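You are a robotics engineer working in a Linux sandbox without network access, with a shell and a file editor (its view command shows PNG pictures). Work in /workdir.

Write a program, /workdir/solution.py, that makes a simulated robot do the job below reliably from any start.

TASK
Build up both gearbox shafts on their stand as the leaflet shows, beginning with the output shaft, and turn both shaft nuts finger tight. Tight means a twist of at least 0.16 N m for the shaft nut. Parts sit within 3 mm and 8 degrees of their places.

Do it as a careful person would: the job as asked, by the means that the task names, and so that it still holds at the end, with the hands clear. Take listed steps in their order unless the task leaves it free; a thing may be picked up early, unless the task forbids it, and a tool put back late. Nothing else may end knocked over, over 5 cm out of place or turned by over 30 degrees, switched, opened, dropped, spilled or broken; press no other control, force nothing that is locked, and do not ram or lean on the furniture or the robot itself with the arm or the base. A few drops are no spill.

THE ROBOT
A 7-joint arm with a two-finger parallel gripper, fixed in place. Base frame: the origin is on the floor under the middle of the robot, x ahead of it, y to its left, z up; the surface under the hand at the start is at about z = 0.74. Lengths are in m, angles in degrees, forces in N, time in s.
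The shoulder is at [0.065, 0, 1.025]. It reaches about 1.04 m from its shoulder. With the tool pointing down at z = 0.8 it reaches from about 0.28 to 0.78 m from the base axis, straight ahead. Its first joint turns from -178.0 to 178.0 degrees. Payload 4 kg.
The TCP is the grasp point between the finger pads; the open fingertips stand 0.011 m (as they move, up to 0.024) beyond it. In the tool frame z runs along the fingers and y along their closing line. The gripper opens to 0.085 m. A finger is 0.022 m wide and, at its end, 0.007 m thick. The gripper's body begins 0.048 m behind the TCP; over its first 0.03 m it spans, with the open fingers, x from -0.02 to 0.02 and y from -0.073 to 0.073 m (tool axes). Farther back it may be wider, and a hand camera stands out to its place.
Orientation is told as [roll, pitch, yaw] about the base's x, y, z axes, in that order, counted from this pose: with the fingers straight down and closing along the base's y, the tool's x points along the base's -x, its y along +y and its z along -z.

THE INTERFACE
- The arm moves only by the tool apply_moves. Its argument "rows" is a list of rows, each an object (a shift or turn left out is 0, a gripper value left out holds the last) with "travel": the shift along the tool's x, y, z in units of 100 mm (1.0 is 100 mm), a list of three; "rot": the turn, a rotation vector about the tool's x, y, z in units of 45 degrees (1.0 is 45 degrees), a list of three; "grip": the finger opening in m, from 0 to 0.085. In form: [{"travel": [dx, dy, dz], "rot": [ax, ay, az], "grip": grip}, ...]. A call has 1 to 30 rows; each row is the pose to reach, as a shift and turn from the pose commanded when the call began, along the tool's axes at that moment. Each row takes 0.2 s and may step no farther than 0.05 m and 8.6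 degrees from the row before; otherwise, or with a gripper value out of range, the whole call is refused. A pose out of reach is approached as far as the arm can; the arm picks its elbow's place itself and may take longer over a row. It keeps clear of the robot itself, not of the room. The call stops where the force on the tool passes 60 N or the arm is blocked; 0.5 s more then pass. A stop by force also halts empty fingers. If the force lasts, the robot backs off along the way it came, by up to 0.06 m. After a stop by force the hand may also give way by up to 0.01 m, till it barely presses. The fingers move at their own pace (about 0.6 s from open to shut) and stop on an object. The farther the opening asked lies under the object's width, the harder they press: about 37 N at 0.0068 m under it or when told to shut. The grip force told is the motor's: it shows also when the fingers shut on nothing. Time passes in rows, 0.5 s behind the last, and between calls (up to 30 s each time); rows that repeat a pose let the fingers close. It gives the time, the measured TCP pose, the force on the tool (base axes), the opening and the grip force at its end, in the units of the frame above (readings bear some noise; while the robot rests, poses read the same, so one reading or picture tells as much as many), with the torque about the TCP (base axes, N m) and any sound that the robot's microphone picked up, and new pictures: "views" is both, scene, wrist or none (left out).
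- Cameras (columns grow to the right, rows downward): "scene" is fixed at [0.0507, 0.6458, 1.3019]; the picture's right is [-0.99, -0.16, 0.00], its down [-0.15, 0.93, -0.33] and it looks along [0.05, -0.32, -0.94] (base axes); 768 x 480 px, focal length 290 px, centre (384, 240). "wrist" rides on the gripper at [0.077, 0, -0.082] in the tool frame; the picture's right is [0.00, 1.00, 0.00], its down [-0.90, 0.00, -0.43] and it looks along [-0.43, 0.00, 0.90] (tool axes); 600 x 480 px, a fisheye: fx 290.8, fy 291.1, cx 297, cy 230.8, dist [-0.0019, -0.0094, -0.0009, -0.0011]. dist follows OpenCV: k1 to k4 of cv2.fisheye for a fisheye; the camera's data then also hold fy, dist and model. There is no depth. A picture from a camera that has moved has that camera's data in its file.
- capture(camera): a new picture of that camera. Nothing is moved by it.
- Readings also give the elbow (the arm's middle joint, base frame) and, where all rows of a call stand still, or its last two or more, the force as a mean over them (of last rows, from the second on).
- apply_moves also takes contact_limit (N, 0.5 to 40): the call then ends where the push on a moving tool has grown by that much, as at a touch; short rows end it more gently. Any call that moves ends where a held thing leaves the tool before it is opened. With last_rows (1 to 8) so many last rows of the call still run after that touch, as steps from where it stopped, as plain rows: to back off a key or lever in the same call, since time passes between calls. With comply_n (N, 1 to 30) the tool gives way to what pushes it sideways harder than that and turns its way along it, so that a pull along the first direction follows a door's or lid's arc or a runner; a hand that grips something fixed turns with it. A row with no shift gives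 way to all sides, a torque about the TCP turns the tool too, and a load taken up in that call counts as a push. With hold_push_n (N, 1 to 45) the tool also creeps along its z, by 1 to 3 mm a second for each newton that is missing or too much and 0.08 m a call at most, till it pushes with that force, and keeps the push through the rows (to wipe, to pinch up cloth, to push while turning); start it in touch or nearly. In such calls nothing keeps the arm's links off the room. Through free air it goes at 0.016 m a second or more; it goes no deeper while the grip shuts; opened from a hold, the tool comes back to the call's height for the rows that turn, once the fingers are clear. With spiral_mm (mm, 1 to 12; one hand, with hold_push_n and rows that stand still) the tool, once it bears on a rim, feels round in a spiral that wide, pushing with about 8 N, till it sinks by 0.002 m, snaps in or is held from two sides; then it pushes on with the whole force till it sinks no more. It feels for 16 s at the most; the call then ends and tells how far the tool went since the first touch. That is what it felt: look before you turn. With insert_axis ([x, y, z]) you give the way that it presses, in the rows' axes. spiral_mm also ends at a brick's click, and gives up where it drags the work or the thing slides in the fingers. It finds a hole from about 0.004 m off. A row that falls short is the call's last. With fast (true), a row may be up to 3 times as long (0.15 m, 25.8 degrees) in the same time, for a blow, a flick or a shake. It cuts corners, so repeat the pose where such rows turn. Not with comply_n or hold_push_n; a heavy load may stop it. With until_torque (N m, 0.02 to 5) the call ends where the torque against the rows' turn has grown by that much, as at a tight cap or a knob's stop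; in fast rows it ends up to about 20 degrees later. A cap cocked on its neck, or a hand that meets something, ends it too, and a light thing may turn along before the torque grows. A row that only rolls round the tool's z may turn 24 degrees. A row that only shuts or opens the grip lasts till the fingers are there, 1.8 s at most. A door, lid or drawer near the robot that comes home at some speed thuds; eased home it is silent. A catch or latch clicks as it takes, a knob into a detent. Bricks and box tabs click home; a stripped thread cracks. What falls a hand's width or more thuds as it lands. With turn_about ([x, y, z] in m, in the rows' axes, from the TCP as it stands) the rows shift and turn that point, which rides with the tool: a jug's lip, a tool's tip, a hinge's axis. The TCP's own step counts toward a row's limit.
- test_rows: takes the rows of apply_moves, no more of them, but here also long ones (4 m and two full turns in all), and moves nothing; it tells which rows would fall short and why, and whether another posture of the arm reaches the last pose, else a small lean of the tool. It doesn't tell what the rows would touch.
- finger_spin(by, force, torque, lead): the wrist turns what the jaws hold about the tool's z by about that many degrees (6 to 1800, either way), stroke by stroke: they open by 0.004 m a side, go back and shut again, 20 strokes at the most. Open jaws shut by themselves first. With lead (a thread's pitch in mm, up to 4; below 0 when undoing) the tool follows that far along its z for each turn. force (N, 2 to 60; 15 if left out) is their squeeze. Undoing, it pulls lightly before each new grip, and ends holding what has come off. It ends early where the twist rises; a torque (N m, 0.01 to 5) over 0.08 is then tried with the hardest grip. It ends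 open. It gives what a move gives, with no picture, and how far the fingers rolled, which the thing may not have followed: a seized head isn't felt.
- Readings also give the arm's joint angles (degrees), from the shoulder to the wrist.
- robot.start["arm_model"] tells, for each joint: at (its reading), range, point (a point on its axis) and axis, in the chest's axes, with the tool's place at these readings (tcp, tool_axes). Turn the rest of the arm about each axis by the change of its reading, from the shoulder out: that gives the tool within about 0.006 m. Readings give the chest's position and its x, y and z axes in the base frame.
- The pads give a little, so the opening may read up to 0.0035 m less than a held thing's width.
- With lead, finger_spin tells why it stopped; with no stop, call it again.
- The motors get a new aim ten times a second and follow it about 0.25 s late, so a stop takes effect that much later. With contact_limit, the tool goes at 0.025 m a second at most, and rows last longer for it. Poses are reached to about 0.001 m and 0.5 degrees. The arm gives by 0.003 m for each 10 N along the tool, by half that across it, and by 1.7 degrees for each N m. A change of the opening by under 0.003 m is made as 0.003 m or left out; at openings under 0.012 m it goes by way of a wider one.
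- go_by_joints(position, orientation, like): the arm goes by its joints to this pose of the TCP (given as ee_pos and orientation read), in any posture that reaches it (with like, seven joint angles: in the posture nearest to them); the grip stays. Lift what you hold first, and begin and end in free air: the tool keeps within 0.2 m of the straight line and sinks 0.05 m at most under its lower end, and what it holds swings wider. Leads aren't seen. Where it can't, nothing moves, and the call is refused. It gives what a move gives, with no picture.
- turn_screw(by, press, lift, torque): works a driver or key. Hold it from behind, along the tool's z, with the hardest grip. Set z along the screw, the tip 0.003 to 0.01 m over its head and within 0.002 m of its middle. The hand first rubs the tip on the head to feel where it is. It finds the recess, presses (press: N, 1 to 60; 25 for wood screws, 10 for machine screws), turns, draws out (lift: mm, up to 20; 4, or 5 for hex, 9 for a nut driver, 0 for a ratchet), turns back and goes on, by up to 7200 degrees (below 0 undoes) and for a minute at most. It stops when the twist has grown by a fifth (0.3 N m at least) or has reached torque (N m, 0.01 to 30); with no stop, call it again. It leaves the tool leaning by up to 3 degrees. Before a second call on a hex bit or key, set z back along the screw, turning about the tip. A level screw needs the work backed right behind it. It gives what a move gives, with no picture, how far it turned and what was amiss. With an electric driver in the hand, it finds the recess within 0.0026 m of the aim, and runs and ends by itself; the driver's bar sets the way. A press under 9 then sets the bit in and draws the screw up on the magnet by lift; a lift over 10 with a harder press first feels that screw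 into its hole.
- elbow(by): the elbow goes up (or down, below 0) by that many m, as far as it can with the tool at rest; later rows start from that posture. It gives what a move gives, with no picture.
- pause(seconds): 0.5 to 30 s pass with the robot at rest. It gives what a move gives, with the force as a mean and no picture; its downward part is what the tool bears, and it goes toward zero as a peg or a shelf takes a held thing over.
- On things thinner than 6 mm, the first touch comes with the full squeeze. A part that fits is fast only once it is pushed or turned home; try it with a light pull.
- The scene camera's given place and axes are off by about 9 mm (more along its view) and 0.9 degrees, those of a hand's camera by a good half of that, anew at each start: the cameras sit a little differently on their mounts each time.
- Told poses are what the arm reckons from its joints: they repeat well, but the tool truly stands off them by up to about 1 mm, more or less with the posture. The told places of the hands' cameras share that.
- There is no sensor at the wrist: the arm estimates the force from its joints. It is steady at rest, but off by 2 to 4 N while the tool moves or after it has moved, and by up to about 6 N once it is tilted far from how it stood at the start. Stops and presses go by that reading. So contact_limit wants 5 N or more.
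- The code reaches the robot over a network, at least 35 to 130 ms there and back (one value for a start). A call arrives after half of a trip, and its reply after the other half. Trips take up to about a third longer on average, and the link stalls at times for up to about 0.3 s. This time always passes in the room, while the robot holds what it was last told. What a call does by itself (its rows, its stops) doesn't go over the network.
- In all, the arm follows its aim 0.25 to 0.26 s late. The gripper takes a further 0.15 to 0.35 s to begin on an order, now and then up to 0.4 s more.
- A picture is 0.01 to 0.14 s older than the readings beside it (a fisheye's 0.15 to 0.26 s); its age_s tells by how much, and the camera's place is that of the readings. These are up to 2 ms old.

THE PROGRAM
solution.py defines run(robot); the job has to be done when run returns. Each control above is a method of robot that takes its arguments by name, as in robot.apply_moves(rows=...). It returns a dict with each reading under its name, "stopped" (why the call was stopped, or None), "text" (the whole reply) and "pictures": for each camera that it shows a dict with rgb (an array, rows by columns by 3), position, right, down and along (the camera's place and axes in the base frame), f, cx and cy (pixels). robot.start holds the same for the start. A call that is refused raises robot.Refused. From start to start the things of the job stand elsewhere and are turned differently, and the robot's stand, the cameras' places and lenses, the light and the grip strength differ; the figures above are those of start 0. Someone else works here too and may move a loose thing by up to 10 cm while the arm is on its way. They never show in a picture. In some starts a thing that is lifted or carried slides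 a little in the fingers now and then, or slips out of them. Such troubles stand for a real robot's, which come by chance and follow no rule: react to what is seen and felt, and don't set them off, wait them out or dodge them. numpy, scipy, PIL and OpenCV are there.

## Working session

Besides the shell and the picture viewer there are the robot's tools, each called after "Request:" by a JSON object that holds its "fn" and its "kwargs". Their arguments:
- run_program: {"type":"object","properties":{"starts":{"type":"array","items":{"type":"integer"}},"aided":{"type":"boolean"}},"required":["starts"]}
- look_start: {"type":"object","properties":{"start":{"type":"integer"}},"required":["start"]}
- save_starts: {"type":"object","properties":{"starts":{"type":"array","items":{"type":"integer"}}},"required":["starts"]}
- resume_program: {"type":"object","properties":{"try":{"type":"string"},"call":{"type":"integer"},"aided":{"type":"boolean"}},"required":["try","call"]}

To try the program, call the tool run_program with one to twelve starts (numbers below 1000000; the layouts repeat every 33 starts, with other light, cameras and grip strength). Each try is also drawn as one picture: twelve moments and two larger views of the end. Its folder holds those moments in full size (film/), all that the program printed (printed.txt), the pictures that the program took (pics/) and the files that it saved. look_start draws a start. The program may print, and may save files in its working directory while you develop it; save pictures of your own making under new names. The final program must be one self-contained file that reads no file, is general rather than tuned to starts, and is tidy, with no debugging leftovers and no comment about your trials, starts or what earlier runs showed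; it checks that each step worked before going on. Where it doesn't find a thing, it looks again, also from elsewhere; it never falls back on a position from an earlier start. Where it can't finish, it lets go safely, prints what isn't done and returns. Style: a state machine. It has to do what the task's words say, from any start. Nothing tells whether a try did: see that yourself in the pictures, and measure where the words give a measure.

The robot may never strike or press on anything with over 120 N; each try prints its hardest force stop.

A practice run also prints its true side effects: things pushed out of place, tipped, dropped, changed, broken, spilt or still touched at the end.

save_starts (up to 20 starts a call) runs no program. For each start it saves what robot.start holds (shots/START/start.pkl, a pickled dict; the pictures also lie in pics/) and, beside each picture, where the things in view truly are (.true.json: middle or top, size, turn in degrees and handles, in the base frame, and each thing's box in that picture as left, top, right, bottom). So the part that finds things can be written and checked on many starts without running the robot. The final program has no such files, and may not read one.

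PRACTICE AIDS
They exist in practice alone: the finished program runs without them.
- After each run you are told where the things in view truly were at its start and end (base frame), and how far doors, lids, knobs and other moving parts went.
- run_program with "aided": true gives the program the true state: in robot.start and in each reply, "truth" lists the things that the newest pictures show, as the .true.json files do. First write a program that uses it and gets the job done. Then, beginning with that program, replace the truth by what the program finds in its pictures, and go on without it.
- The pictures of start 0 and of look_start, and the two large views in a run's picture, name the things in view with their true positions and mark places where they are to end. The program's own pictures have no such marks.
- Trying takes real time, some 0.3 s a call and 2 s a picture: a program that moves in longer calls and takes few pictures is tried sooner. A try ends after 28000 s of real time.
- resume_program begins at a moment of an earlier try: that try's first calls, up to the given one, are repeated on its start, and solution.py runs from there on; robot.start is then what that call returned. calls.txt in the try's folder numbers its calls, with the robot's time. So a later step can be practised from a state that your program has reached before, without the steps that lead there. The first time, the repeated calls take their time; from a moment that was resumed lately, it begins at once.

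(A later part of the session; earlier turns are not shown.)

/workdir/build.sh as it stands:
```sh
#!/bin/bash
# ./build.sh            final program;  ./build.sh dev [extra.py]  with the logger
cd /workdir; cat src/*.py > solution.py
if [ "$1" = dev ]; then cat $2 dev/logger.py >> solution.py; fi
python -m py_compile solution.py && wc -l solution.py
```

```bash
cd /workdir && cat src/50_arm.py src/60_planning.py
```

```text
# ---------------------------------------------------------------- the arm

SHOULDER = np.array([0.06, 0.0, 1.025])
UPPER_ARM, FOREARM, WRIST_TO_TCP = 0.421, 0.314, 0.31
CAMERA_ON_TOOL = np.array([0.077, 0.0, -0.082])


def tool_pose(pos, direction, roll):
    """The tool at pos, pointing along direction; at roll 0 its camera faces the robot."""
    yaw = bearing_of(pos - SHOULDER) + 180 + roll
    return Pose(pos, swing(-UP, direction) @ turn(UP, yaw) @ TOOL_DOWN)


def roll_of(pose):
    upright = swing(pose.axis, -UP) @ pose.rot
    return wrap(bearing_of(upright[:, 0]) - bearing_of(pose.pos - SHOULDER))


def posture(pose):
    """Shoulder-to-wrist distance and the joint angles that reach a pose with the elbow up."""
    wrist = pose.pos - WRIST_TO_TCP * pose.axis - SHOULDER
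    span = np.linalg.norm(wrist)
    out = unit(wrist * [1, 1, 0])
    side = np.array([-out[1], out[0], 0.0])
    elbow = np.arccos(np.clip((span**2 - UPPER_ARM**2 - FOREARM**2) / (2 * UPPER_ARM * FOREARM), -1, 1))
    lift = np.arccos(wrist[2] / span) - np.arctan2(FOREARM * np.sin(elbow), UPPER_ARM + FOREARM * np.cos(elbow))
    forearm = out * np.sin(lift + elbow) + UP * np.cos(lift + elbow)
    hinge = unit(np.cross(forearm, pose.axis))
    twist = np.arctan2(np.cross(hinge, side) @ forearm, hinge @ side)
    bend = np.arccos(np.clip(forearm @ pose.axis, -1, 1))
    roll = np.arctan2(hinge @ pose.rot[:, 0], -hinge @ pose.rot[:, 1])
    return span, np.degrees([np.arctan2(out[1], out[0]), lift, 0, elbow, twist, bend, roll])


def in_reach(pose, slack=False):
    """Whether the arm reaches a pose with some margin (a smaller one with slack, for poses on the way)."""
    span, joints = posture(pose)
    return (0.262 - 0.003 * slack < span < 0.722 + 0.004 * slack
            and (abs(joints[4:]) < np.array([150, 108, 155]) + 4 * slack).all())


def blend(start, goal, share):
    """A pose between two others, turning the way round that the wrist allows."""
    pos = start.pos + (goal.pos - start.pos) * share
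    direction = unit(start.axis + (goal.axis - start.axis) * share)
    first, last = roll_of(start), roll_of(goal)
    if abs(wrap(last - first)) < 30:
        last = first + wrap(last - first)
    return tool_pose(pos, direction, first + (last - first) * share)


def path_through(poses, step):
    """Poses from the first (left out) through the others, at most a step or a row's turn apart."""
    path = []
    for start, goal in zip(poses, poses[1:]):
        distance, angle = start.gap_to(goal)
        count = int(max(distance / step, angle / 7)) + 1
        while True:
            leg = [blend(start, goal, i / count) for i in range(count + 1)]
            if max(a.gap_to(b)[1] for a, b in zip(leg, leg[1:])) < 8:
                break
            count += 1 + count // 8
        path += leg[1:]
    return path


class Arm:
    """The robot's controls in terms of poses in the base frame."""

    def __init__(self, robot):
        self.robot = robot
        self.note(robot.start)

    def note(self, reply):
        self.reply = reply
        rot = Rotation.from_euler("xyz", reply["orientation"], degrees=True).as_matrix()
        self.pose = Pose(reply["ee_pos"], rot @ TOOL_DOWN)
        self.opening = reply["grip_width"]
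        self.joints = np.array(reply["joint angles"])
        return reply

    def move(self, *goals, step=0.04, grip=None, **options):
        """Goes through the goals in rows of at most step; tells whether it got to the last."""
        path = path_through([self.pose, *goals], step)
        origin = self.pose
        for first in range(0, len(path), 30):
            rows = []
            for pose in path[first:first + 30]:
                change = origin.inverse() @ pose
                rot = Rotation.from_matrix(change.rot).as_rotvec(degrees=True)
                rows.append({"travel": (change.pos * 10).tolist(), "rot": (rot / 45).tolist()})
                if grip is not None:
                    rows[-1]["grip"] = float(grip)
            self.note(self.robot.apply_moves(rows=rows, **options))
            origin = path[first + len(rows) - 1]
            distance, angle = self.pose.gap_to(origin)
            if self.reply["stopped"] or distance > 0.01 or angle > 3:
                return False
        return True

    def grip(self, opening):
        opening = float(np.clip(opening, 0, MAX_OPENING))
        self.note(self.robot.apply_moves(rows=[{"grip": opening}] * 2))

    def go_by_joints(self, pose):
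        """Goes to a pose in free air, with the elbow up."""
        angles = Rotation.from_matrix(pose.rot @ TOOL_DOWN).as_euler("xyz", degrees=True)
        try:
            self.note(self.robot.go_by_joints(position=pose.pos.tolist(), orientation=angles.tolist(),
                                              like=posture(pose)[1].tolist()))
        except self.robot.Refused:
            return False
        return self.pose.gap_to(pose)[0] < 0.01


# ---------------------------------------------------------------- planning

HAND_BALLS = ([(x, y, -0.048, 0.0007) for x in (-0.02, -0.01, 0, 0.01, 0.02) for y in (0, 0.02)]
              + [(0, y, z, 0.024) for y in (0, 0.025, 0.05) for z in (-0.072, -0.09)]
              + [(0, 0, z, 0.047) for z in (-0.125, -0.16, -0.2, -0.24)] + [(0, 0, z, 0.07) for z in (-0.29, -0.34)]
              + [(0.08, 0, -0.102, 0.032), (0.05, 0, -0.115, 0.025), (-0.042, 0, -0.1, 0.033)]
              + [(0.06, y, -0.158, 0.034) for y in (0, 0.028)])
LEAST_ROOM = 0.0012
OVER_THE_PARTS = BOARD_Z + 0.045
BACK_OFF, HOVER = 0.06, 0.02


def hand_balls(opening):
    """Balls (x, y, z, radius) in the tool frame that stand for the hand."""
    pad, tip = opening / 2, fingertip_reach(opening)
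    finger = [(x, pad + out, tip - back, 0) for x in (-0.011, 0, 0.011)
              for out, back in ((0.001, 0), (0.007, 0), (0.013, 0.015), (0.015, 0.03))]
    half = np.array(finger + [(x, pad + 0.018, tip - 0.056, 0.017) for x in (-0.007, 0.007)] + HAND_BALLS)
    return np.vstack([half, half * [1, -1, 1, 1]])


def backed_off(tool, distance):
    return tool.shifted(-tool.axis * distance)


def lifted(tool):
    return tool.shifted(unit(UP - tool.axis) * 0.045)


class Scene:
    """The stand, the parts on and round it, and the ways of the hand among them."""

    def __init__(self, stand):
        self.stand, self.loose, self.built = stand, [], []
        self.leaflet_foot = 0.19

    def note_loose(self, parts):
        """Keeps the plainest parts of each kind, as many as are still to be fitted."""
        self.loose = []
        for part in sorted(parts, key=lambda part: -part.score):
            known = [other.shape for other in self.loose + self.built].count(part.shape)
            if known < [shape for _, shape, _ in STEPS].count(part.shape):
                self.loose.append(part)
                far_side = self.stand.to_local(part.pose.to_world(part.shape.hull))[:, 1].max()
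                self.leaflet_foot = max(self.leaflet_foot, far_side + 0.005)

    def forget(self, part):
        self.loose = [other for other in self.loose if other is not part]

    def room(self, points, but=None):
        """How far points are from the table, board, stand, leaflet and parts."""
        local = self.stand.to_local(points)
        height = points[:, 2] - TABLE_Z
        rooms = [height, (self.leaflet_foot - local[:, 1]) * np.cos(np.radians(25)) + height * np.sin(np.radians(25))]
        for middle, half in ((BOARD_MIDDLE, BOARD_HALF), (PLATE_MIDDLE, PLATE_HALF)):
            rooms.append(np.maximum(beyond(local, middle, half) - 0.001, local[:, 2] - middle[2]))
        for tip in SHAFT_TIPS.values():
            for radius, top in ((SHAFT_RADIUS, tip[2]), (COLLAR_RADIUS, COLLAR_TOP)):
                rooms.append(np.maximum(np.hypot(*(local - tip)[:, :2].T) - radius, local[:, 2] - top))
        for part in self.loose + self.built:
            if part is not but and np.linalg.norm(points - part.pose.pos, axis=1).min() < 0.12:
                rooms.append(part.shape.room_from(part.pose.to_local(points)))
        return np.min(rooms, 0)

    def hand_room(self, tools, opening, but=None):
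        balls = hand_balls(opening)
        room = self.room(np.vstack([tool.to_world(balls[:, :3]) for tool in tools]), but)
        return (room.reshape(len(tools), -1) - balls[:, 3]).min()

    def home(self, roll=0.0):
        return tool_pose(SHOULDER + unit((self.stand.pos - SHOULDER) * [1, 1, 0]) * 0.45, -UP, roll)

    def route(self, start, goal, opening, load=None):
        """Poses by which the hand, with a load's points in the tool frame, gets clear from start to goal."""
        def room(tools):
            of_load = 1.0 if load is None else self.room(np.vstack([tool.to_world(load) for tool in tools])).min()
            return min(self.hand_room(tools, opening), of_load)

        margins = np.minimum((0.015, 0.004), room([start, goal]) - 0.002)
        for needed, inward, height in itertools.product(margins, (0, 0.07, 0.18, 0.35, 0.65, 1), (0.11, 0.17, 0.235, 0.3)):
            ends = [blend(end.shifted(UP * max(0, TABLE_Z + height - end.pos[2])), self.home(roll_of(end) * 0.7), inward)
                    for end in (start, goal)]
            path = path_through([start, *ends, goal], 0.02)
            if room(path) > needed and all(in_reach(tool, slack=True) for tool in path):
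                return [end for end, near in zip(ends, (start, goal)) if end.gap_to(near)[0] > 0.003] + [goal]
        return None

    def vantages(self, target, sights, like, distances):
        """Tool poses, turned much like a given one, from which the camera sees the target.

        Each sight is the target's direction from the camera: (slant toward the fingers, slant sideways).
        """
        outward = unit((target - SHOULDER) * [1, 1, 0])
        options = itertools.product(distances, (0, 12, -12, 24, -24, 36), range(-180, 180, 20))
        for distance, lean, roll in sorted(options, key=lambda option: option[0] * 600 + abs(option[1]) + abs(option[2]) / 4):
            rot = tool_pose(target, unit(outward * np.tan(np.radians(lean)) - UP), roll_of(like) + roll).rot
            tools = [Pose(target - rot @ (CAMERA_ON_TOOL + distance * unit(np.tan(np.radians([-slant, side, 45])))), rot)
                     for slant, side in sights]
            if (all(in_reach(tool) and tool.pos[2] > OVER_THE_PARTS + 0.02 for tool in tools)
                    and self.hand_room(tools, MAX_OPENING) > 0.02):
                return tools
        return []

    def grasps(self, part):
        """The ways to take a part, best first: the tool's pose, the opening to come with, the part's pose in the tool."""
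        shape, options = part.shape, []
        tops = [part.pose] + [part.pose @ Pose(rot=TOOL_DOWN)] * shape.either_way_up
        skews = sorted({side * skew for side in (1, -1) for skew in (0, 8, 16, 25, 35, 45, 60, 75, 90, 110, 128, 138, 150)})
        for top, way, skew in itertools.product(tops, range(0, 360, 30 if shape.hexagonal else 15), skews):
            middle = top @ Pose(UP * shape.band.mean(), turn(UP, way) @ TOOL_DOWN @ turn([0, 1, 0], skew))
            lean, on_corners = angle_between(middle.axis, -UP), shape.hexagonal and way % 60 == 0
            if lean < 56:
                cost = (abs(skew) / 30 + 0.3 * (skew != 0) + (lean / 40) ** 2 + abs(roll_of(middle)) / 400
                        + 2 * abs(middle.rot[2, 1]) + 1.5 * on_corners)
                deepest = 0.01 if abs(skew) >= 60 else min(0.008, np.ptp(shape.band) / 2 - 0.0013)
                width = 2 * shape.radius if on_corners else shape.width
                for short, aside, gap in itertools.product((0, 0.0015, 0.003, 0.005, 0.007),
                                                           (0, 0.004, 0.007) if skew else [0], (0.018, 0.008)):
                    place = (aside * np.sign(skew), 0, deepest - short - fingertip_reach(width))
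                    options.append((cost + short * 200 + aside * 120 + (gap < 0.01), top, middle, place, width, gap))
        for _, top, middle, place, width, gap in sorted(options, key=lambda option: option[0]):
            tool, opening = middle @ Pose(place), min(width + gap, MAX_OPENING)
            way_in = [backed_off(tool, distance) for distance in (0, 0.015, 0.035, BACK_OFF)]
            held = tool.inverse() @ top
            if (grip_length(shape, held) > 0.0045 and all(map(in_reach, (lifted(tool), tool, way_in[-1])))
                    and self.hand_room([tool, lifted(tool)], width, but=part) > LEAST_ROOM
                    and self.hand_room([tool], 2 * shape.radius + 0.003 if shape.hexagonal else width + 0.003) > LEAST_ROOM
                    and self.hand_room(way_in, opening) > LEAST_ROOM):
                yield tool, opening, held

    def fitting(self, shape, held, tip, seat, like):
        """The tool's poses with the held part over a shaft's tip and as far down as the hand can bring it."""
        upright = swing(held.axis, UP)
        tools = []
        for way in range(0, 360, 10):
            rot = turn(UP, way) @ upright
            tools.append(Pose(tip + UP * shape.height / 2 - rot @ held.pos, rot))
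        depths = np.arange(tip[2] - seat, min(tip[2] - seat - 0.009, 0.02), -0.001)
        for tool in sorted(tools, key=lambda tool: abs(roll_of(tool) - roll_of(like) / 2)):
            if not all(in_reach(tool.shifted(UP * rise)) for rise in (0.06, -min(depths[0], 0.08))):
                continue
            for depth in depths:
                way = [tool.shifted(-UP * share * depth) for share in (1, 0.5, 0)]
                if self.hand_room(way, release_opening(shape)) > 0.001 and in_reach(way[0]):
                    return tool.shifted(UP * HOVER), way[0]
        return None

    def putting_down(self, shape, held):
        """The tool's pose with the held part on a free place of the board, as nearly upright as the hand allows."""
        def crowding(spot):
            gaps = [np.linalg.norm(part.pose.pos - spot) - part.shape.radius for part in self.loose]
            return (np.linalg.norm(spot - self.home().pos) / 20
                    - min(0.1, beyond(self.stand.to_local(spot), PLATE_MIDDLE, PLATE_HALF), *gaps))

        spots = self.stand.to_world(grid(np.linspace(-0.33, 0.33, 23), np.linspace(-0.11, 0.05, 6), 0)).reshape(-1, 3)
        leans = sorted((TOOL_DOWN @ turn([0, 1, 0], lean) for lean in range(-54, 55, 3)), key=lambda rot: -(rot @ held.axis)[2])
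        for lean, spot, roll in itertools.product(leans, sorted(spots, key=crowding)[:6], (0, 45, -45, 90, -90, 135, -135)):
            rot = tool_pose(spot, -UP, roll).rot @ TOOL_DOWN @ lean
            tool = resting(shape, spot, rot @ held.rot, BOARD_Z) @ held.inverse()
            way = [tool, tool.shifted(UP * 0.04), backed_off(tool, BACK_OFF)]
            if all(map(in_reach, way)) and self.hand_room(way, release_opening(shape)) > -0.001:
                return tool
        return None


def release_opening(shape):
    return min(shape.width + 0.014, MAX_OPENING)


def grip_length(shape, held):
    """How long a stretch of the part's band lies between the pads."""
    x, _, z = held.to_world(np.linspace(*shape.band, 30)[:, None] * UP).T
    return np.ptp(shape.band) * np.mean((abs(x) < 0.011) & (z < fingertip_reach(shape.width)))
```

```bash
cd /workdir && cat src/70_job.py
```

```text
# ---------------------------------------------------------------- the job

SQUEEZE = 0.01
NUT_PITCH_MM, NUT_TORQUE = 1.5, 0.25
NUT_ENTRY = 0.0045
SEAT_TOLERANCE = 0.003

# Places of the stand's frame to look at, each with the side that the camera is on and its distance.
STAND_SIGHTS = [((0, 0, 0.09), 0, 0.237), ((0, 0, 0.09), 180, 0.237)]
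BOARD_SIGHTS = [((x, y, 0), 90, 0.33) for x, y in
                ((-0.32, -0.14), (-0.32, 0.09), (0, 0.09), (0.32, 0.09), (0.32, -0.14), (0, -0.15))]
TABLE_SIGHTS = [((x, y, 0), 90, 0.28) for x, y in
                ((-0.17, -0.12), (-0.5, -0.12), (-0.5, 0.15), (-0.17, 0.12), (0.17, 0.12), (0.5, 0.15), (0.5, -0.12), (0.17, -0.12))]


class Stuck(Exception):
    """The job can't go on."""


class Job:
    """The state machine: each state is a method that returns the next one."""

    def __init__(self, robot):
        self.robot, self.arm = robot, Arm(robot)
        self.first_bearing = bearing_of(self.arm.pose.pos - SHOULDER)
        self.mount, self.white, self.scene = Pose(), np.full(3, 100.0), None
        self.step, self.tries = 0, {}
        self.part = None   # the part of this step, as last seen outside the hand
        self.grasp = None  # how it is to be taken
        self.held = None   # its pose in the tool frame while it is in the hand

    # ---- what the present step is about

    @property
    def shape(self):
        return STEPS[self.step][1]

    @property
    def tip(self):
        return self.scene.stand.to_world(SHAFT_TIPS[STEPS[self.step][0]])

    @property
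    def seat(self):
        return BOARD_Z + STEPS[self.step][2] / 1000

    def on_shaft(self, foot):
        return Pose(self.tip * [1, 1, 0] + UP * (foot + self.shape.height / 2))

    def off_shaft(self, pose):
        return np.linalg.norm((pose.pos - self.tip)[:2])

    def count_try(self, what, limit):
        """Counts a try at something within this step and tells how many came before it."""
        self.tries[what] = self.tries.get(what, -1) + 1
        if self.tries[what] >= limit:
            raise Stuck(f"could not {what}")
        return self.tries[what]

    # ---- moving

    def holding(self):
        return self.held is not None and self.arm.opening > self.shape.width - SQUEEZE + 0.003

    def let_go(self, opening):
        self.arm.grip(opening)
        self.held = None

    def follow_route(self, goal, opening):
        load = self.held.to_world(self.shape.hull[::5]) if self.holding() else None
        route = self.scene.route(self.arm.pose, goal, opening or self.arm.opening, load)
        return route is not None and self.arm.move(*route, grip=opening, step=0.04 if load is None else 0.03)

    def go(self, goal, opening=None):
        """Goes to a pose by a clear way, through the home posture if need be; tells whether it got there."""
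        if self.follow_route(goal, opening):
            return True
        if self.held and not self.holding():
            return False
        home = self.scene.home().shifted(UP * 0.055)
        if not self.follow_route(home, None):
            self.arm.move(self.arm.pose.shifted(UP * 0.04), step=0.01, contact_limit=15)
            return False
        return self.arm.go_by_joints(home) and self.follow_route(goal, opening)

    def lower(self, height):
        """Feels its way straight down to a height, and eases the part past a catch by a light, circling push."""
        goal = self.arm.pose.at_height(height)
        for _ in range(3):
            if self.arm.move(goal, step=0.005, contact_limit=9) or not self.holding():
                return
            stopped_at = self.arm.pose.pos[2]
            pushed = goal.at_height(max(height, stopped_at - 0.0035))
            self.arm.move(*[pushed.shifted(turn(UP, way)[:, 0] * 0.0015) for way in range(0, 450, 45)], pushed)
            if self.arm.pose.pos[2] > stopped_at - 0.0018:
                return

    # ---- looking

    def picture(self):
        self.arm.note(self.robot.pause(seconds=0.5))
        view = View(self.robot.capture(camera="wrist")["pictures"]["wrist"], self.mount)
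        view.hide_hand(self.arm.pose, self.arm.opening)
        return view

    def look_at(self, target, sights, like, distances):
        return [self.picture() for tool in self.scene.vantages(target, sights, like, distances) if self.go(tool, MAX_OPENING)]

    def look_round(self, sights, twist=0):
        stand, views = self.scene.stand, []
        for place, camera_side, distance in sights:
            like = Pose(stand.to_world(place), stand.rot @ turn(UP, camera_side + twist + 180) @ TOOL_DOWN)
            views += self.look_at(like.pos, [(10, 0)], like, [distance, distance + 0.04, distance + 0.08])
        return views

    def read_paints(self, views, without_shafts=False):
        for view in views:
            if without_shafts:
                hide_shafts(view, self.scene.stand)
                for part in self.scene.built:
                    view.hide(part.pose.to_world(part.shape.hull * 1.08))
            white = white_of(view, self.scene.stand)
            self.white = self.white if white is None else white
            view.read_paints(self.white)
        return views

    def note_parts(self, views, middle=(0, 0, 0), half=(0.55, 0.26)):
        """Replaces what is known of the loose parts in a rectangle of the stand's frame by what the views show."""
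        scene, stand = self.scene, self.scene.stand
        points = grid(*(centre + np.arange(-reach, reach, 0.003) for centre, reach in zip(middle, half)), 0.013)
        found = find_parts(self.read_paints(views, without_shafts=True), stand, stand.to_world(points)) if views else []
        scene.note_loose(found + [part for part in scene.loose if not any(map(part.overlaps, found))
                                  and (beyond(stand.to_local(part.pose.pos), middle, half) > -0.02
                                       or not any(view.shows_well(part) for view in views))])
        return [part for part in found if part in scene.loose]

    def look_along_shaft(self):
        """This step's part as it sits on its shaft, if it shows there from any of three sides."""
        seated, topmost = self.on_shaft(self.seat), self.on_shaft(self.tip[2])
        for twist, share, nearest in ((0, 0, 0.15), (70, 0.5, 0.19), (-140, 0.3, 0.17)):
            target, like = seated.pos + share * (topmost.pos - seated.pos), self.arm.pose @ Pose(rot=turn(UP, twist))
            views = self.read_paints(self.look_at(target, [(36 - 30 * share, 0)], like, nearest + 0.04 * np.arange(4)))
            part = views and find_threaded_part(self.shape, seated, topmost.pos[2], views, askew=twist != 0)
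            if part:
                return part
        return None

    def is_seated(self, part):
        return np.linalg.norm(part.pose.pos - self.on_shaft(self.seat).pos) < SEAT_TOLERANCE and tilt_of(part.pose) < 6

    # ---- planning

    def plan_fitting(self, held, like):
        foot = self.tip[2] - NUT_ENTRY - 0.003 if self.shape is NUT else self.seat
        return self.scene.fitting(self.shape, held, self.tip, foot, like)

    def plan_grasp(self, part):
        """A grasp from which the part can be fitted or, failing that, one by which it can be laid down better."""
        first = None
        for tool, opening, held in itertools.islice(self.scene.grasps(part), 30):
            first = first or (tool, opening, held)
            if self.plan_fitting(held, tool):
                return tool, opening, held
        return first

    # ---- the states

    def find_stand(self):
        """Finds the stand, sets the hand camera right by it, and notes the parts round it."""
        pan = (0, -45, 45, -90, 90)[self.count_try("find the stand", 5)]
        self.arm.move(self.arm.pose.at_height(max(1.08, self.arm.pose.pos[2])), grip=MAX_OPENING)
        if pan:
            self.arm.go_by_joints(tool_pose(SHOULDER + turn(UP, self.first_bearing + pan) @ [0.5, 0, 0.08], -UP, 0))
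        self.mount = Pose()
        stand = spot_stand([View(self.robot.capture(camera="scene")["pictures"]["scene"]), self.picture()])
        if stand is None:
            return self.find_stand
        self.scene = Scene(stand)
        views = self.arm.go_by_joints(self.scene.home().shifted(UP * 0.055)) and self.look_round(STAND_SIGHTS + BOARD_SIGHTS)
        if not views:
            return self.find_stand
        self.scene.stand, self.mount, matching = fit_stand(views, stand)
        if matching < 0.6:
            return self.find_stand
        self.note_parts(views)
        return self.choose

    def survey(self):
        """Looks for the loose parts afresh, from other places each time."""
        before = self.count_try("find it", 6)
        twist = (0, 0, 70, -70, -40, 40)[before]
        if before % 2:
            self.note_parts(self.look_round(TABLE_SIGHTS, twist), half=(0.72, 0.36))
        else:
            self.note_parts(self.look_round(BOARD_SIGHTS, twist))
        return self.choose

    def choose(self):
        parts = sorted((part for part in self.scene.loose if part.shape is self.shape), key=lambda part: self.off_shaft(part.pose))
        if not parts:
            return self.survey
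        self.part = next(filter(self.plan_grasp, parts), parts[0])
        return self.inspect

    def inspect(self):
        """Takes two close pictures of the part to see just how it lies now."""
        twist = (0, 0, 70, -70)[self.count_try("find a way to take it", 12) % 4]
        grasp, place = self.plan_grasp(self.part), self.part.pose.pos
        like = (grasp[0] if grasp else self.scene.home()) @ Pose(rot=turn(UP, twist))
        views = self.look_at(place, [(8, 22), (22, -18)], like, (0.17, 0.22, 0.28, 0.34))
        self.scene.forget(self.part)
        found = self.note_parts(views, self.scene.stand.to_local(place), (0.14, 0.14))
        found = [part for part in found if part.shape is self.shape]
        if not found:
            return self.survey
        self.part = min(found, key=lambda part: np.linalg.norm(part.pose.pos - place))
        if np.linalg.norm(self.part.pose.pos - place) > 0.025:
            return self.inspect
        self.grasp = self.plan_grasp(self.part)
        return self.pick if self.grasp else self.choose

    def pick(self):
        """Takes the part from where it lies, or off the shaft where it has stuck."""
        self.count_try("pick it up", 8)
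        tool, opening, held = self.grasp
        threaded = self.off_shaft(self.part.pose) < SHAFT_RADIUS
        look_again = self.check_seat if threaded else self.inspect
        if not self.go(backed_off(tool, BACK_OFF), opening):
            return look_again
        if self.arm.move(tool, step=0.005, contact_limit=10):
            self.held = held
            self.arm.grip(self.shape.width - SQUEEZE)
        if not self.holding() or self.arm.opening > opening - 0.004:
            self.let_go(opening)
            self.arm.move(backed_off(tool, BACK_OFF))
            return look_again
        self.scene.forget(self.part)
        clear = tool.shifted(self.on_shaft(self.tip[2] + HOVER).pos - self.part.pose.pos) if threaded else lifted(tool)
        self.arm.move(clear, step=0.012)
        return self.carry

    def carry(self):
        if not self.holding():
            return self.recover
        self.count_try("bring it to its shaft", 20)
        fitting = self.plan_fitting(self.held, self.grasp[0])
        if not fitting:
            return self.set_down
        return self.aim if self.go(fitting[0]) and self.holding() else self.carry

    def aim(self):
        """Sees how the part sits in the fingers, now that it is over the shaft."""
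        [view], tool = self.read_paints([self.picture()]), self.arm.pose
        if not self.holding():
            return self.recover
        expected = tool @ self.held
        part = fit_held_part(self.shape, expected, tool, view, trust=0.2 if "get it on its shaft" in self.tries else 1.0)
        if part.edges < 0.3:
            return self.thread
        self.held = tool.inverse() @ part.pose
        distance, angle = part.pose.gap_to(expected)
        return self.thread if distance < 0.004 and angle < 5 and self.plan_fitting(self.held, self.grasp[0]) else self.carry

    def thread(self):
        """Lowers the part over the shaft, and keeps hold of it unless the shaft has entered it."""
        before = self.count_try("get it on its shaft", 8)
        hover, low = self.plan_fitting(self.held, self.grasp[0])
        entered = hover.pos[2] - HOVER - (NUT_ENTRY / 2 if self.shape is NUT else 0.006)
        if not self.arm.move(hover, hover.shifted(UP * (0.008 - HOVER))):
            return self.carry
        self.lower(low.pos[2])
        if self.holding() and self.arm.pose.pos[2] > entered:
            self.arm.note(self.robot.apply_moves(rows=[{}] * 5, hold_push_n=8, spiral_mm=4,
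                                                 insert_axis=(-UP @ self.arm.pose.rot).tolist()))
        if not self.holding() or self.arm.pose.pos[2] < entered:
            return self.release
        self.arm.move(self.arm.pose.at_height(hover.pos[2]), step=0.015)
        return self.set_down if before % 2 else self.carry

    def release(self):
        over_the_shaft = self.arm.pose.shifted(UP * (self.on_shaft(self.tip[2] + HOVER).pos - (self.arm.pose @ self.held).pos))
        self.let_go(release_opening(self.shape))
        self.arm.move(over_the_shaft, step=0.015)
        return self.check_seat

    def check_seat(self):
        self.count_try("seat it", 8)
        self.part = self.look_along_shaft()
        if self.part is None:
            return self.survey
        if self.shape is NUT:
            if self.part.pose.pos[2] < self.on_shaft(self.tip[2] - NUT_ENTRY / 2).pos[2]:
                return self.tighten
        elif self.is_seated(self.part):
            return self.next_step
        self.grasp = self.plan_grasp(self.part)
        return self.pick if self.grasp else self.check_seat

    def tighten(self):
        """Spins the nut down by its flats till the torque is reached, and sees that it has come down."""
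        self.count_try("tighten it", 3)
        place = self.tip * [1, 1, 0] + UP * (self.part.pose.pos[2] + fingertip_reach(NUT.width) - 0.004)
        tools = [Pose(place, turn(UP, bearing_of(self.part.pose.rot[:, 0]) + way) @ TOOL_DOWN) for way in range(30, 360, 60)]
        tool, stop = min(tools, key=lambda tool: abs(roll_of(tool))), None
        if self.go(backed_off(tool, 0.03), release_opening(NUT)) and self.arm.move(tool, step=0.005, contact_limit=10):
            for _ in range(4):
                stop = stop or self.arm.note(self.robot.finger_spin(by=1800, lead=NUT_PITCH_MM, torque=NUT_TORQUE))["stopped"]
        self.let_go(release_opening(NUT))
        self.arm.move(self.arm.pose.shifted(UP * 0.04))
        nut = self.look_along_shaft() if stop and "rose to the torque asked" in stop else None
        return self.next_step if nut and self.is_seated(nut) else self.check_seat

    def next_step(self):
        self.scene.built.append(Part(self.shape, self.on_shaft(self.seat)))
        self.step, self.tries = self.step + 1, {}
        return self.choose if self.step < len(STEPS) else None

    def set_down(self):
        """Lays the part on a free place of the board, to take it anew."""
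        if not self.holding():
            return self.recover
        self.count_try("set it down", 8)
        tool = self.scene.putting_down(self.shape, self.held)
        if not tool or not self.go(tool.shifted(UP * 0.04)):
            return self.set_down
        self.arm.move(tool, step=0.005, contact_limit=8)
        self.part = Part(self.shape, self.arm.pose @ self.held)
        self.scene.loose.append(self.part)
        self.let_go(release_opening(self.shape))
        self.arm.move(backed_off(self.arm.pose, BACK_OFF), step=0.01)
        return self.inspect

    def recover(self):
        """The part has left the fingers: it is sought on the shaft if it was over it, and then all round."""
        over_shaft = self.off_shaft(self.arm.pose @ self.held) < 0.05
        self.let_go(release_opening(self.shape))
        self.arm.note(self.robot.pause(seconds=2))
        return self.check_seat if over_shaft else self.survey

    def clear_hands(self):
        """Lays down what is still held and takes the hand away from the work."""
        with contextlib.suppress(Stuck, self.robot.Refused):
            self.tries = {}
            while self.holding():
                self.set_down()
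            if self.scene:
                self.go(self.scene.home(), MAX_OPENING)


def run(robot):
    job = Job(robot)
    state = job.find_stand
    try:
        while state:
            state = state()
        print("Both shafts are built up and their nuts are tight.")
    except (Stuck, robot.Refused) as trouble:
        print(f"Stopped at the {job.shape.name}: {trouble}.")
        print("Not done:", ", ".join(f"{shape.name} ({shaft} shaft)" for shaft, shape, _ in STEPS[job.step:]))
    job.clear_hands()
```

```bash
cd /workdir && ./build.sh && cat dev/lib.py dev/logger.py dev/drop.py dev/sum.py
```

```text
1377 solution.py
import os; os.environ["OMP_NUM_THREADS"]=os.environ["OPENBLAS_NUM_THREADS"]="1"
import glob,sys,pickle,json,time,os
for f in sorted(glob.glob('/workdir/src/*.py')): exec(compile(open(f).read(),f,'exec'))
np.set_printoptions(suppress=True,linewidth=200,precision=4)
def start_of(s): return pickle.load(open(f'/workdir/shots/{s}/start.pkl','rb'))
def start_views(s):
    d=start_of(s); t0=Pose(d['ee_pos'],Rotation.from_euler('xyz',d['orientation'],degrees=True).as_matrix()@TOOL_DOWN)
    w=View(d['pictures']['wrist']); w.hide_hand(t0,.085)
    return [View(d['pictures']['scene']),w],w.told.inverse()@t0
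def survey_views(s):
    sv,c2t=start_views(s)
    V=[View(p) for p in pickle.load(open(f'/workdir/data/survey_{s}.pkl','rb'))]
    for v in V: v.hide_hand(v.told@c2t,0.085)
    return sv,V
SURVEYS=[0,1,4,6,9,13,17,21,30,31]
def load(s):
    C=pickle.load(open('/workdir/data/calib.pkl','rb'))[s]; _,V=survey_views(s)
    for v in V: v.pose=v.told@Pose(*C[2:])
    st=Pose(*C[:2])
    for v in V: hide_shafts(v,st); v.white=white_of(v,st); v.read_paints(v.white)
    return st,V
def truth(s,st):
    out=[]
    for t in json.load(open(f'/workdir/shots/{s%33}/pics/000_scene.true.json'))['things']:
        u,v,_=st.to_local(t['centre']); v+=.03
        d=np.array([np.sign(u),0,0]) if abs(u)-.419>abs(v)-.159 else np.array([0,np.sign(v),0])
        out.append((t['name'],Pose(t['centre'],turn(np.cross(UP,st.rot@d),t['tilt'])),t['tilt']))
    return out
def crop(v,pos,parts=(),n=160,size=0.1,label=''):
    c=v.project(pos); k=size*290/np.linalg.norm(v.pose.pos-pos)/n
    im=cv2.warpAffine(v.rgb,np.float32([[k,0,c[0]-n/2*k],[0,k,c[1]-n/2*k]]),(n,n),flags=cv2.INTER_CUBIC|cv2.WARP_INVERSE_MAP)
    for (sh,p),col in zip(parts,[(0,255,255),(255,0,255),(255,255,255)]):
        for q in (v.project(p.to_world(sh.edges_seen(p.to_local(v.pose.pos))[0]))-c)/k+n/2: cv2.circle(im,(int(q[0]*16),int(q[1]*16)),10,col,-1,cv2.LINE_AA,4)
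    cv2.putText(im,label,(2,12),0,.4,(255,255,255)); return im
def sheet(tiles,cols,f='m.png'):
    tiles=tiles+[tiles[0]*0]*(-len(tiles)%cols)
    cv2.imwrite('/workdir/pics/'+f,np.vstack([np.hstack(tiles[i:i+cols]) for i in range(0,len(tiles),cols)])[:,:,::-1])
SH={s.name:s for s in SHAPES}
short=lambda n:{'ball':'brg','needle':'bush','shaft':'nut','synchro':'hub'}.get(n.split()[0],n.split()[0])
def records(name):
    f=open(name if '/' in name else f'/workdir/data/runs/{name}.pkl','rb'); out=[]
    while True:
        try: r=pickle.load(f)
        except (EOFError,pickle.UnpicklingError): break
        for k in ('tool','mount','held','stand','part'): r[k]=r[k] and Pose(*r[k])
        r['run']=os.path.basename(name).replace('.pkl','').replace('start',''); out.append(r)
    cal=[r for r in out if r['state']!='find_stand']
    for r in out:
        if cal and r['state']=='find_stand': r['mount']=cal[0]['mount']; r['stand']=cal[0]['stand']
    return out
RUNS=lambda pat='*':sorted(glob.glob(f'/workdir/data/runs/{pat}.pkl'))
def built_of(r):
    return [Part(sh,Pose(r['stand'].to_world(SHAFT_TIPS[sf]*[1,1,0]+UP*(z/1000+sh.height/2)))) for sf,sh,z in STEPS[:r['step']]]
def view_of(r,paints=True):
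    p=dict(r['pic']); p['rgb']=cv2.imdecode(p['rgb'],1); v=View(p,r['mount']); v.hide_hand(r['tool'],r['opening'])
    if r['state'] in('inspect','survey','find_stand'):
        hide_shafts(v,r['stand'])
        for b in built_of(r): v.hide(b.pose.to_world(b.shape.hull*1.08))
    w=white_of(v,r['stand']); v.white=r['white'] if w is None else w
    if paints: v.read_paints(v.white)
    return v
def true_of(r,pos,name=None):
    T=[t for t in r['truth'] or [] if t['name']==(name or STEPS[r['step']][1].name) and np.linalg.norm(t['centre']-pos)<.02]
    return min(T,key=lambda t:np.linalg.norm(t['centre']-pos)) if T else None
def expected(r):
    sf,sh,z=STEPS[r['step']]
    if r['state']=='inspect': return r['part']
    if r['held']: return r['tool']@r['held']
    return Pose(r['stand'].to_world(SHAFT_TIPS[sf]*[1,1,0]+UP*(z/1000+sh.height/2)))


# ======== development logger (not part of the final program)
import pickle, time, traceback
_L = open('log.txt', 'w'); _P = open('views.pkl', 'wb'); _J = {}
np.set_printoptions(suppress=True, linewidth=200, precision=4)
def log(*a):
    print(*a, file=_L, flush=True)
class _Spy:
    def __init__(s, r): s._r = r
    def __getattr__(s, n):
        f = getattr(s._r, n)
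        if n in ('start', 'Refused'): return f
        def g(**k):
            d = inject(s._r, n, k) if 'inject' in globals() else f(**k)
            if n == 'capture': _J['pic'] = d
            elif d.get('stopped') or 'out of reach' in d['text'] or n in ('finger_spin', 'go_by_joints') or 'hold_push_n' in k or 'heard' in d:
                extra = {x: d[x] for x in d if x not in ('text','pictures','truth','time_s','ee_pos','orientation','contact_force','moment','grip_width','grip_force','joint angles','elbow','chest position','chest axes','stopped','mean force','stops so far') and 'allow' not in x and not x.startswith('row')}
                log('   *', _J.get('state'), n, ','.join(x for x in k if x not in ('rows', 'position', 'orientation', 'like', 'by', 'lead')), 't', d['time_s'], 'z', d['ee_pos'][2], 'F', d['contact_force'], 'w', d['grip_width'], (d['stopped'] or '').replace('the held thing left the tool; the commanded pose is now the measured one', 'SLIP').replace('the force on the tool changed by as much as', 'changed by')[:60], extra or '', d['joint angles'] if 'blocked' in (d['stopped'] or '') or 'out of reach' in d['text'] else '')
            return d
        return g
def _near(name, pos):
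    T = [t for t in _J.get('pic', {}).get('truth', []) if t['name'] == name]
    return min(T, key=lambda t: np.linalg.norm(t['centre'] - pos)) if T else None
def _wrap(name):
    f = getattr(Job, name)
    def g(self):
        _J['state'] = name; _J['msg'] = ''; _J['job'] = self; t = time.process_time(); step = self.step; shape = self.shape
        nxt = f(self); msg = _J['msg']
        if name == 'inspect' and self.grasp and nxt.__name__ == 'pick':
            tool, op, h = self.grasp; p = self.part
            msg = '%s tilt %.0f s%.1f c%.2f e%.2f skew %.0f lean %.0f roll %.0f grip %.1f' % (p.pose.pos, tilt_of(p.pose), p.score, p.colours, p.edges, angle_between(h.axis, -UP), angle_between(tool.axis, -UP), roll_of(tool), grip_length(shape, h) * 1e3)
        if name == 'pick': msg = 'dw %.1f' % ((self.arm.opening - shape.width) * 1e3)
        if name == 'recover': msg = 'at %s' % self.scene.stand.to_local(self.arm.pose.pos)
        if name in ('find_stand', 'survey') and self.scene: msg = 'missing %d' % (18 - len(self.scene.loose) - self.step)
        log('%2d %-10s %-6s t%.0f j3 %.0f' % (step, name, shape.name[:6], self.arm.reply['time_s'], self.arm.joints[2]), msg, '->', nxt and nxt.__name__)
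        return nxt
    g.__name__ = name; setattr(Job, name, g)
for _n in ('find_stand', 'survey', 'inspect', 'pick', 'carry', 'aim', 'thread', 'release', 'check_seat', 'tighten', 'recover', 'set_down', 'shove'):
    if hasattr(Job, _n): _wrap(_n)
_fh = fit_held_part
def fit_held_part(shape, expected, tool, view, **k):
    p = _fh(shape, expected, tool, view, **k); h, held = tool.inverse() @ p.pose, tool.inverse() @ expected; T = _near(shape.name, p.pose.pos)
    _J['msg'] = 'moved %.1f %.0f fit %s c%.2f e%.2f' % (p.pose.gap_to(expected)[0] * 1e3, p.pose.gap_to(expected)[1], ((h.pos - held.pos) * 1e3).round(1), p.colours, p.edges)
    if T: _J['msg'] += ' true %s tilt %s' % (((tool.to_local(T['centre']) - held.pos) * 1e3).round(1), T['tilt'])
    return p
_ft = find_threaded_part
def find_threaded_part(shape, lowest, *a, **k):
    p = _ft(shape, lowest, *a, **k); T = _near(shape.name, lowest.pos)
    _J['msg'] += ' off %s tilt %.0f c%.2f e%.2f' % (((p.pose.pos - lowest.pos) * 1e3).round(1), tilt_of(p.pose), p.colours, p.edges) if p else ' UNSEEN'
    if T: _J['msg'] += ' true %s %s' % (((T['centre'] - lowest.pos) * 1e3).round(1), T['tilt'])
    return p
_picture = Job.picture
def _pic(self):
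    v = _picture(self); d = _J['pic']; p = dict(d['pictures']['wrist']); p['rgb'] = cv2.imencode('.jpg', np.asarray(p['rgb'], np.uint8), [cv2.IMWRITE_JPEG_QUALITY, 98, cv2.IMWRITE_JPEG_SAMPLING_FACTOR, cv2.IMWRITE_JPEG_SAMPLING_FACTOR_444])[1]
    P = lambda x: x and (x.pos, x.rot); _J['tool'] = self.arm.pose
    pickle.dump(dict(pic=p, truth=d.get('truth'), state=_J.get('state'), step=self.step, tool=P(self.arm.pose), opening=self.arm.opening, mount=P(self.mount), held=P(self.held), t=self.arm.reply['time_s'],
                     stand=self.scene and P(self.scene.stand), part=self.part and P(self.part.pose), white=self.white,
                     loose=self.scene and [(c.shape.name, *P(c.pose), c.score) for c in self.scene.loose]), _P); _P.flush()
    return v
Job.picture = _pic
_run = run
def run(robot):
    cv2.setNumThreads(1)
    try: _run(_Spy(robot))
    except Exception:
        log(traceback.format_exc()); print(traceback.format_exc()[-400:])
    log('cpu', time.process_time())


# ======== practice only: opens the fingers once in each step's carry, to try out the recovery
_rng = None; _done = set()
def inject(r, n, k):
    global _rng
    job = _J.get('job')
    if n == 'apply_moves' and _J.get('state') == 'carry' and job.step not in _done and len(k['rows']) > 4:
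        _rng = _rng or np.random.default_rng(int(abs(job.scene.stand.pos[0]) * 1e7))
        _done.add(job.step); i = int(_rng.integers(1, len(k['rows']) - 1)); w = job.shape.width
        rows = [dict(x) for x in k['rows'][:i + 3]]
        for x in rows[i:]: x['grip'] = min(w + 0.008, .085)
        r.apply_moves(rows=rows)
        return r.apply_moves(rows=[{'grip': w - SQUEEZE}] * 2)
    return getattr(r, n)(**k)
# keeps the logs and views of a run number and prints only what was out of the ordinary
import sys,glob,re,shutil,os
usual={('find_stand','choose'),('inspect','pick'),('pick','carry'),('carry','aim'),('aim','thread'),('thread','release'),('release','check_seat'),('check_seat','next_step'),('check_seat','tighten'),('tighten','next_step'),('carry','carry'),('carry','recover'),('recover','survey'),('survey','choose'),('recover','check_seat')}
for d in sorted(glob.glob(f'/workdir/runs/{sys.argv[1]}*')):
    n=os.path.basename(d)
    for a,b in (('views.pkl','pkl'),('log.txt','log')):
        if os.path.exists(f'{d}/{a}'): shutil.copy(f'{d}/{a}',f'/workdir/data/runs/{n}.{b}')
    L=open(f'/workdir/data/runs/{n}.log').read().splitlines(); out=[]; j=0; t=0; prev=''
    for l in L:
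        m=re.match(r'\s*(\d+) (\w+) .* t(\d+) j3 (\S+) (.*)-> (\w+)',l); show=True
        if m:
            j=max(j,abs(int(m[4]))); t=m[3]; e=re.search(r' e(0\.\d+)',l); mv=re.search(r'moved (\S+) (\S+)',l); dw=re.search(r'dw (\S+)',l)
            show=(m[2],m[6]) not in usual and not (m[6]=='survey' and m[2]=='check_seat' and prev=='recover') or 'UNSEEN' in l and m[6]!='survey' or m[2]=='inspect' and re.search(r'tilt (1\d\d|[4-9]\d) ',l) and 'needle' not in l or e and float(e[1])<.4 or mv and (float(mv[1])>2.5 or float(mv[2])>4) or dw and not (-2.6<float(dw[1])<1 or float(dw[1])<-8) or re.search('missing [1-9]',l); prev=m[2]
        elif 'finger_spin' in l and ('torque asked' in l or 'stopped' not in l and 'twist' not in l) and 'heard' not in l or l.startswith('cpu') or 'find_stand go_by' in l: show=False
        elif 'thread apply_moves contact_limit' in l and 'changed by' in l and 'heard' not in l and not sys.argv[2:]: show=False
        elif 'held thing left' in l or 'SLIP' in l or re.match(r".* w [\d.]+ +\{'heard': '(thud,? ?)+'\} *$",l): show=False
        if show: out.append(re.sub(r' j3 \S+','',re.sub(r' +',' ',l)).replace('stopped in ','').replace('apply_moves','').replace('the force on the tool changed by as much as was asked','touch')[:190])
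    print('==',n,'t',t,'j3',j,'drops',sum(' recover ' in l and '*' not in l for l in L),'surveys',sum(' survey ' in l and '*' not in l for l in L),'touches',sum('thread apply_moves contact_limit' in l for l in L),L[-1][:8]); print('\n'.join(out[:int(os.environ.get('N',16))]),end='\n' if out else '')
```

Request:
{"fn": "run_program", "kwargs": {"starts": [24,25]}}

```text
start 24: the program ran to its end; ended at 1037 s after 506 calls; force stops 0; side effects: none; picture: runs/014_start24/film.png
truly, at the start (base frame, m): ball bearing middle [0.335, 0.216, 0.759], turned -134.0 degrees; needle bush middle [0.201, 0.568, 0.77], turned -34.0 degrees; green ringed gear middle [0.378, 0.559, 0.77], turned -164.0 degrees; baulk ring middle [0.075, 0.473, 0.756], turned -94.0 degrees; synchro hub middle [0.231, 0.508, 0.764], turned -50.0 degrees; baulk ring middle [0.222, 0.262, 0.756], turned -25.0 degrees; needle bush middle [0.185, 0.466, 0.77], turned 28.0 degrees; orange ringed gear middle [0.303, 0.7, 0.764], turned -18.0 degrees; ball bearing middle [0.462, 0.451, 0.759], turned -110.0 degrees; ball bearing middle [0.546, 0.372, 0.759], turned 91.0 degrees; yellow ringed pinion middle [0.564, -0.133, 0.757], turned -150.0 degrees; spacer sleeve middle [0.518, -0.067, 0.76], turned 58.0 degrees; red ringed pinion middle [0.613, 0.269, 0.761], turned 24.0 degrees; spacer sleeve middle [0.772, 0.125, 0.754], turned 42.0 degrees; blue ringed pinion middle [0.661, 0.191, 0.761], turned -105.0 degrees; ball bearing middle [0.722, 0.013, 0.759], turned 176.0 degrees
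truly, at the end (base frame, m): ball bearing middle [0.388, 0.363, 0.893], turned -125.0 degrees; green ringed gear middle [0.389, 0.363, 0.807], turned -171.0 degrees; synchro hub middle [0.389, 0.363, 0.837], turned -77.0 degrees; orange ringed gear middle [0.389, 0.364, 0.867], turned -43.0 degrees; ball bearing middle [0.475, 0.258, 0.781], turned 67.0 degrees; yellow ringed pinion middle [0.475, 0.258, 0.798], turned -67.0 degrees; red ringed pinion middle [0.475, 0.258, 0.832], turned 38.0 degrees; blue ringed pinion middle [0.475, 0.258, 0.866], turned -103.0 degrees; ball bearing middle [0.476, 0.258, 0.882], turned -148.0 degrees; shaft nut middle [0.475, 0.258, 0.898], turned -118.0 degrees; shaft nut middle [0.389, 0.363, 0.908], turned 86.0 degrees; shaft stand middle [0.432, 0.311, 0.832], turned -50.0 degrees; brown kit board middle [0.409, 0.292, 0.746], turned -50.0 degrees; gearbox shaft set leaflet middle [0.668, 0.512, 0.873], turned -52.0 degrees
Both shafts are built up and their nuts are tight.

start 25: the program ran to its end; ended at 887 s after 410 calls; force stops 0; side effects: none; picture: runs/014_start25/film.png
truly, at the start (base frame, m): ball bearing middle [0.328, 0.426, 0.759], turned 149.0 degrees; needle bush middle [0.384, 0.536, 0.77], turned 67.0 degrees; green ringed gear middle [0.469, 0.634, 0.77], turned 45.0 degrees; baulk ring middle [0.191, 0.535, 0.756], turned 99.0 degrees; synchro hub middle [0.316, 0.576, 0.764], turned 25.0 degrees; baulk ring middle [0.238, 0.696, 0.753], turned -125.0 degrees; needle bush middle [0.34, 0.658, 0.77], turned 135.0 degrees; orange ringed gear middle [0.419, 0.782, 0.764], turned -4.0 degrees; ball bearing middle [0.357, 0.302, 0.757], turned -72.0 degrees; ball bearing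 middle [0.533, 0.206, 0.759], turned 102.0 degrees; yellow ringed pinion middle [0.761, 0.227, 0.761], turned 141.0 degrees; spacer sleeve middle [0.556, 0.045, 0.755], turned -164.0 degrees; red ringed pinion middle [0.764, 0.056, 0.761], turned 138.0 degrees; spacer sleeve middle [0.684, 0.357, 0.76], turned -68.0 degrees; blue ringed pinion middle [0.703, 0.137, 0.761], turned -174.0 degrees; ball bearing middle [0.623, 0.468, 0.759], turned -18.0 degrees
truly, at the end (base frame, m): ball bearing middle [0.499, 0.441, 0.893], turned 136.0 degrees; green ringed gear middle [0.499, 0.441, 0.807], turned 30.0 degrees; synchro hub middle [0.499, 0.441, 0.837], turned 1.0 degrees; orange ringed gear middle [0.499, 0.442, 0.867], turned -41.0 degrees; ball bearing middle [0.583, 0.334, 0.882], turned -84.0 degrees; ball bearing middle [0.583, 0.334, 0.781], turned 110.0 degrees; yellow ringed pinion middle [0.583, 0.334, 0.798], turned 148.0 degrees; red ringed pinion middle [0.583, 0.334, 0.832], turned 168.0 degrees; blue ringed pinion middle [0.583, 0.334, 0.866], turned -149.0 degrees; shaft nut middle [0.499, 0.441, 0.908], turned 148.0 degrees; shaft nut middle [0.583, 0.334, 0.898], turned -47.0 degrees; shaft stand middle [0.541, 0.387, 0.832], turned -52.0 degrees; brown kit board middle [0.517, 0.369, 0.746], turned -52.0 degrees
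Both shafts are built up and their nuts are tight.
```

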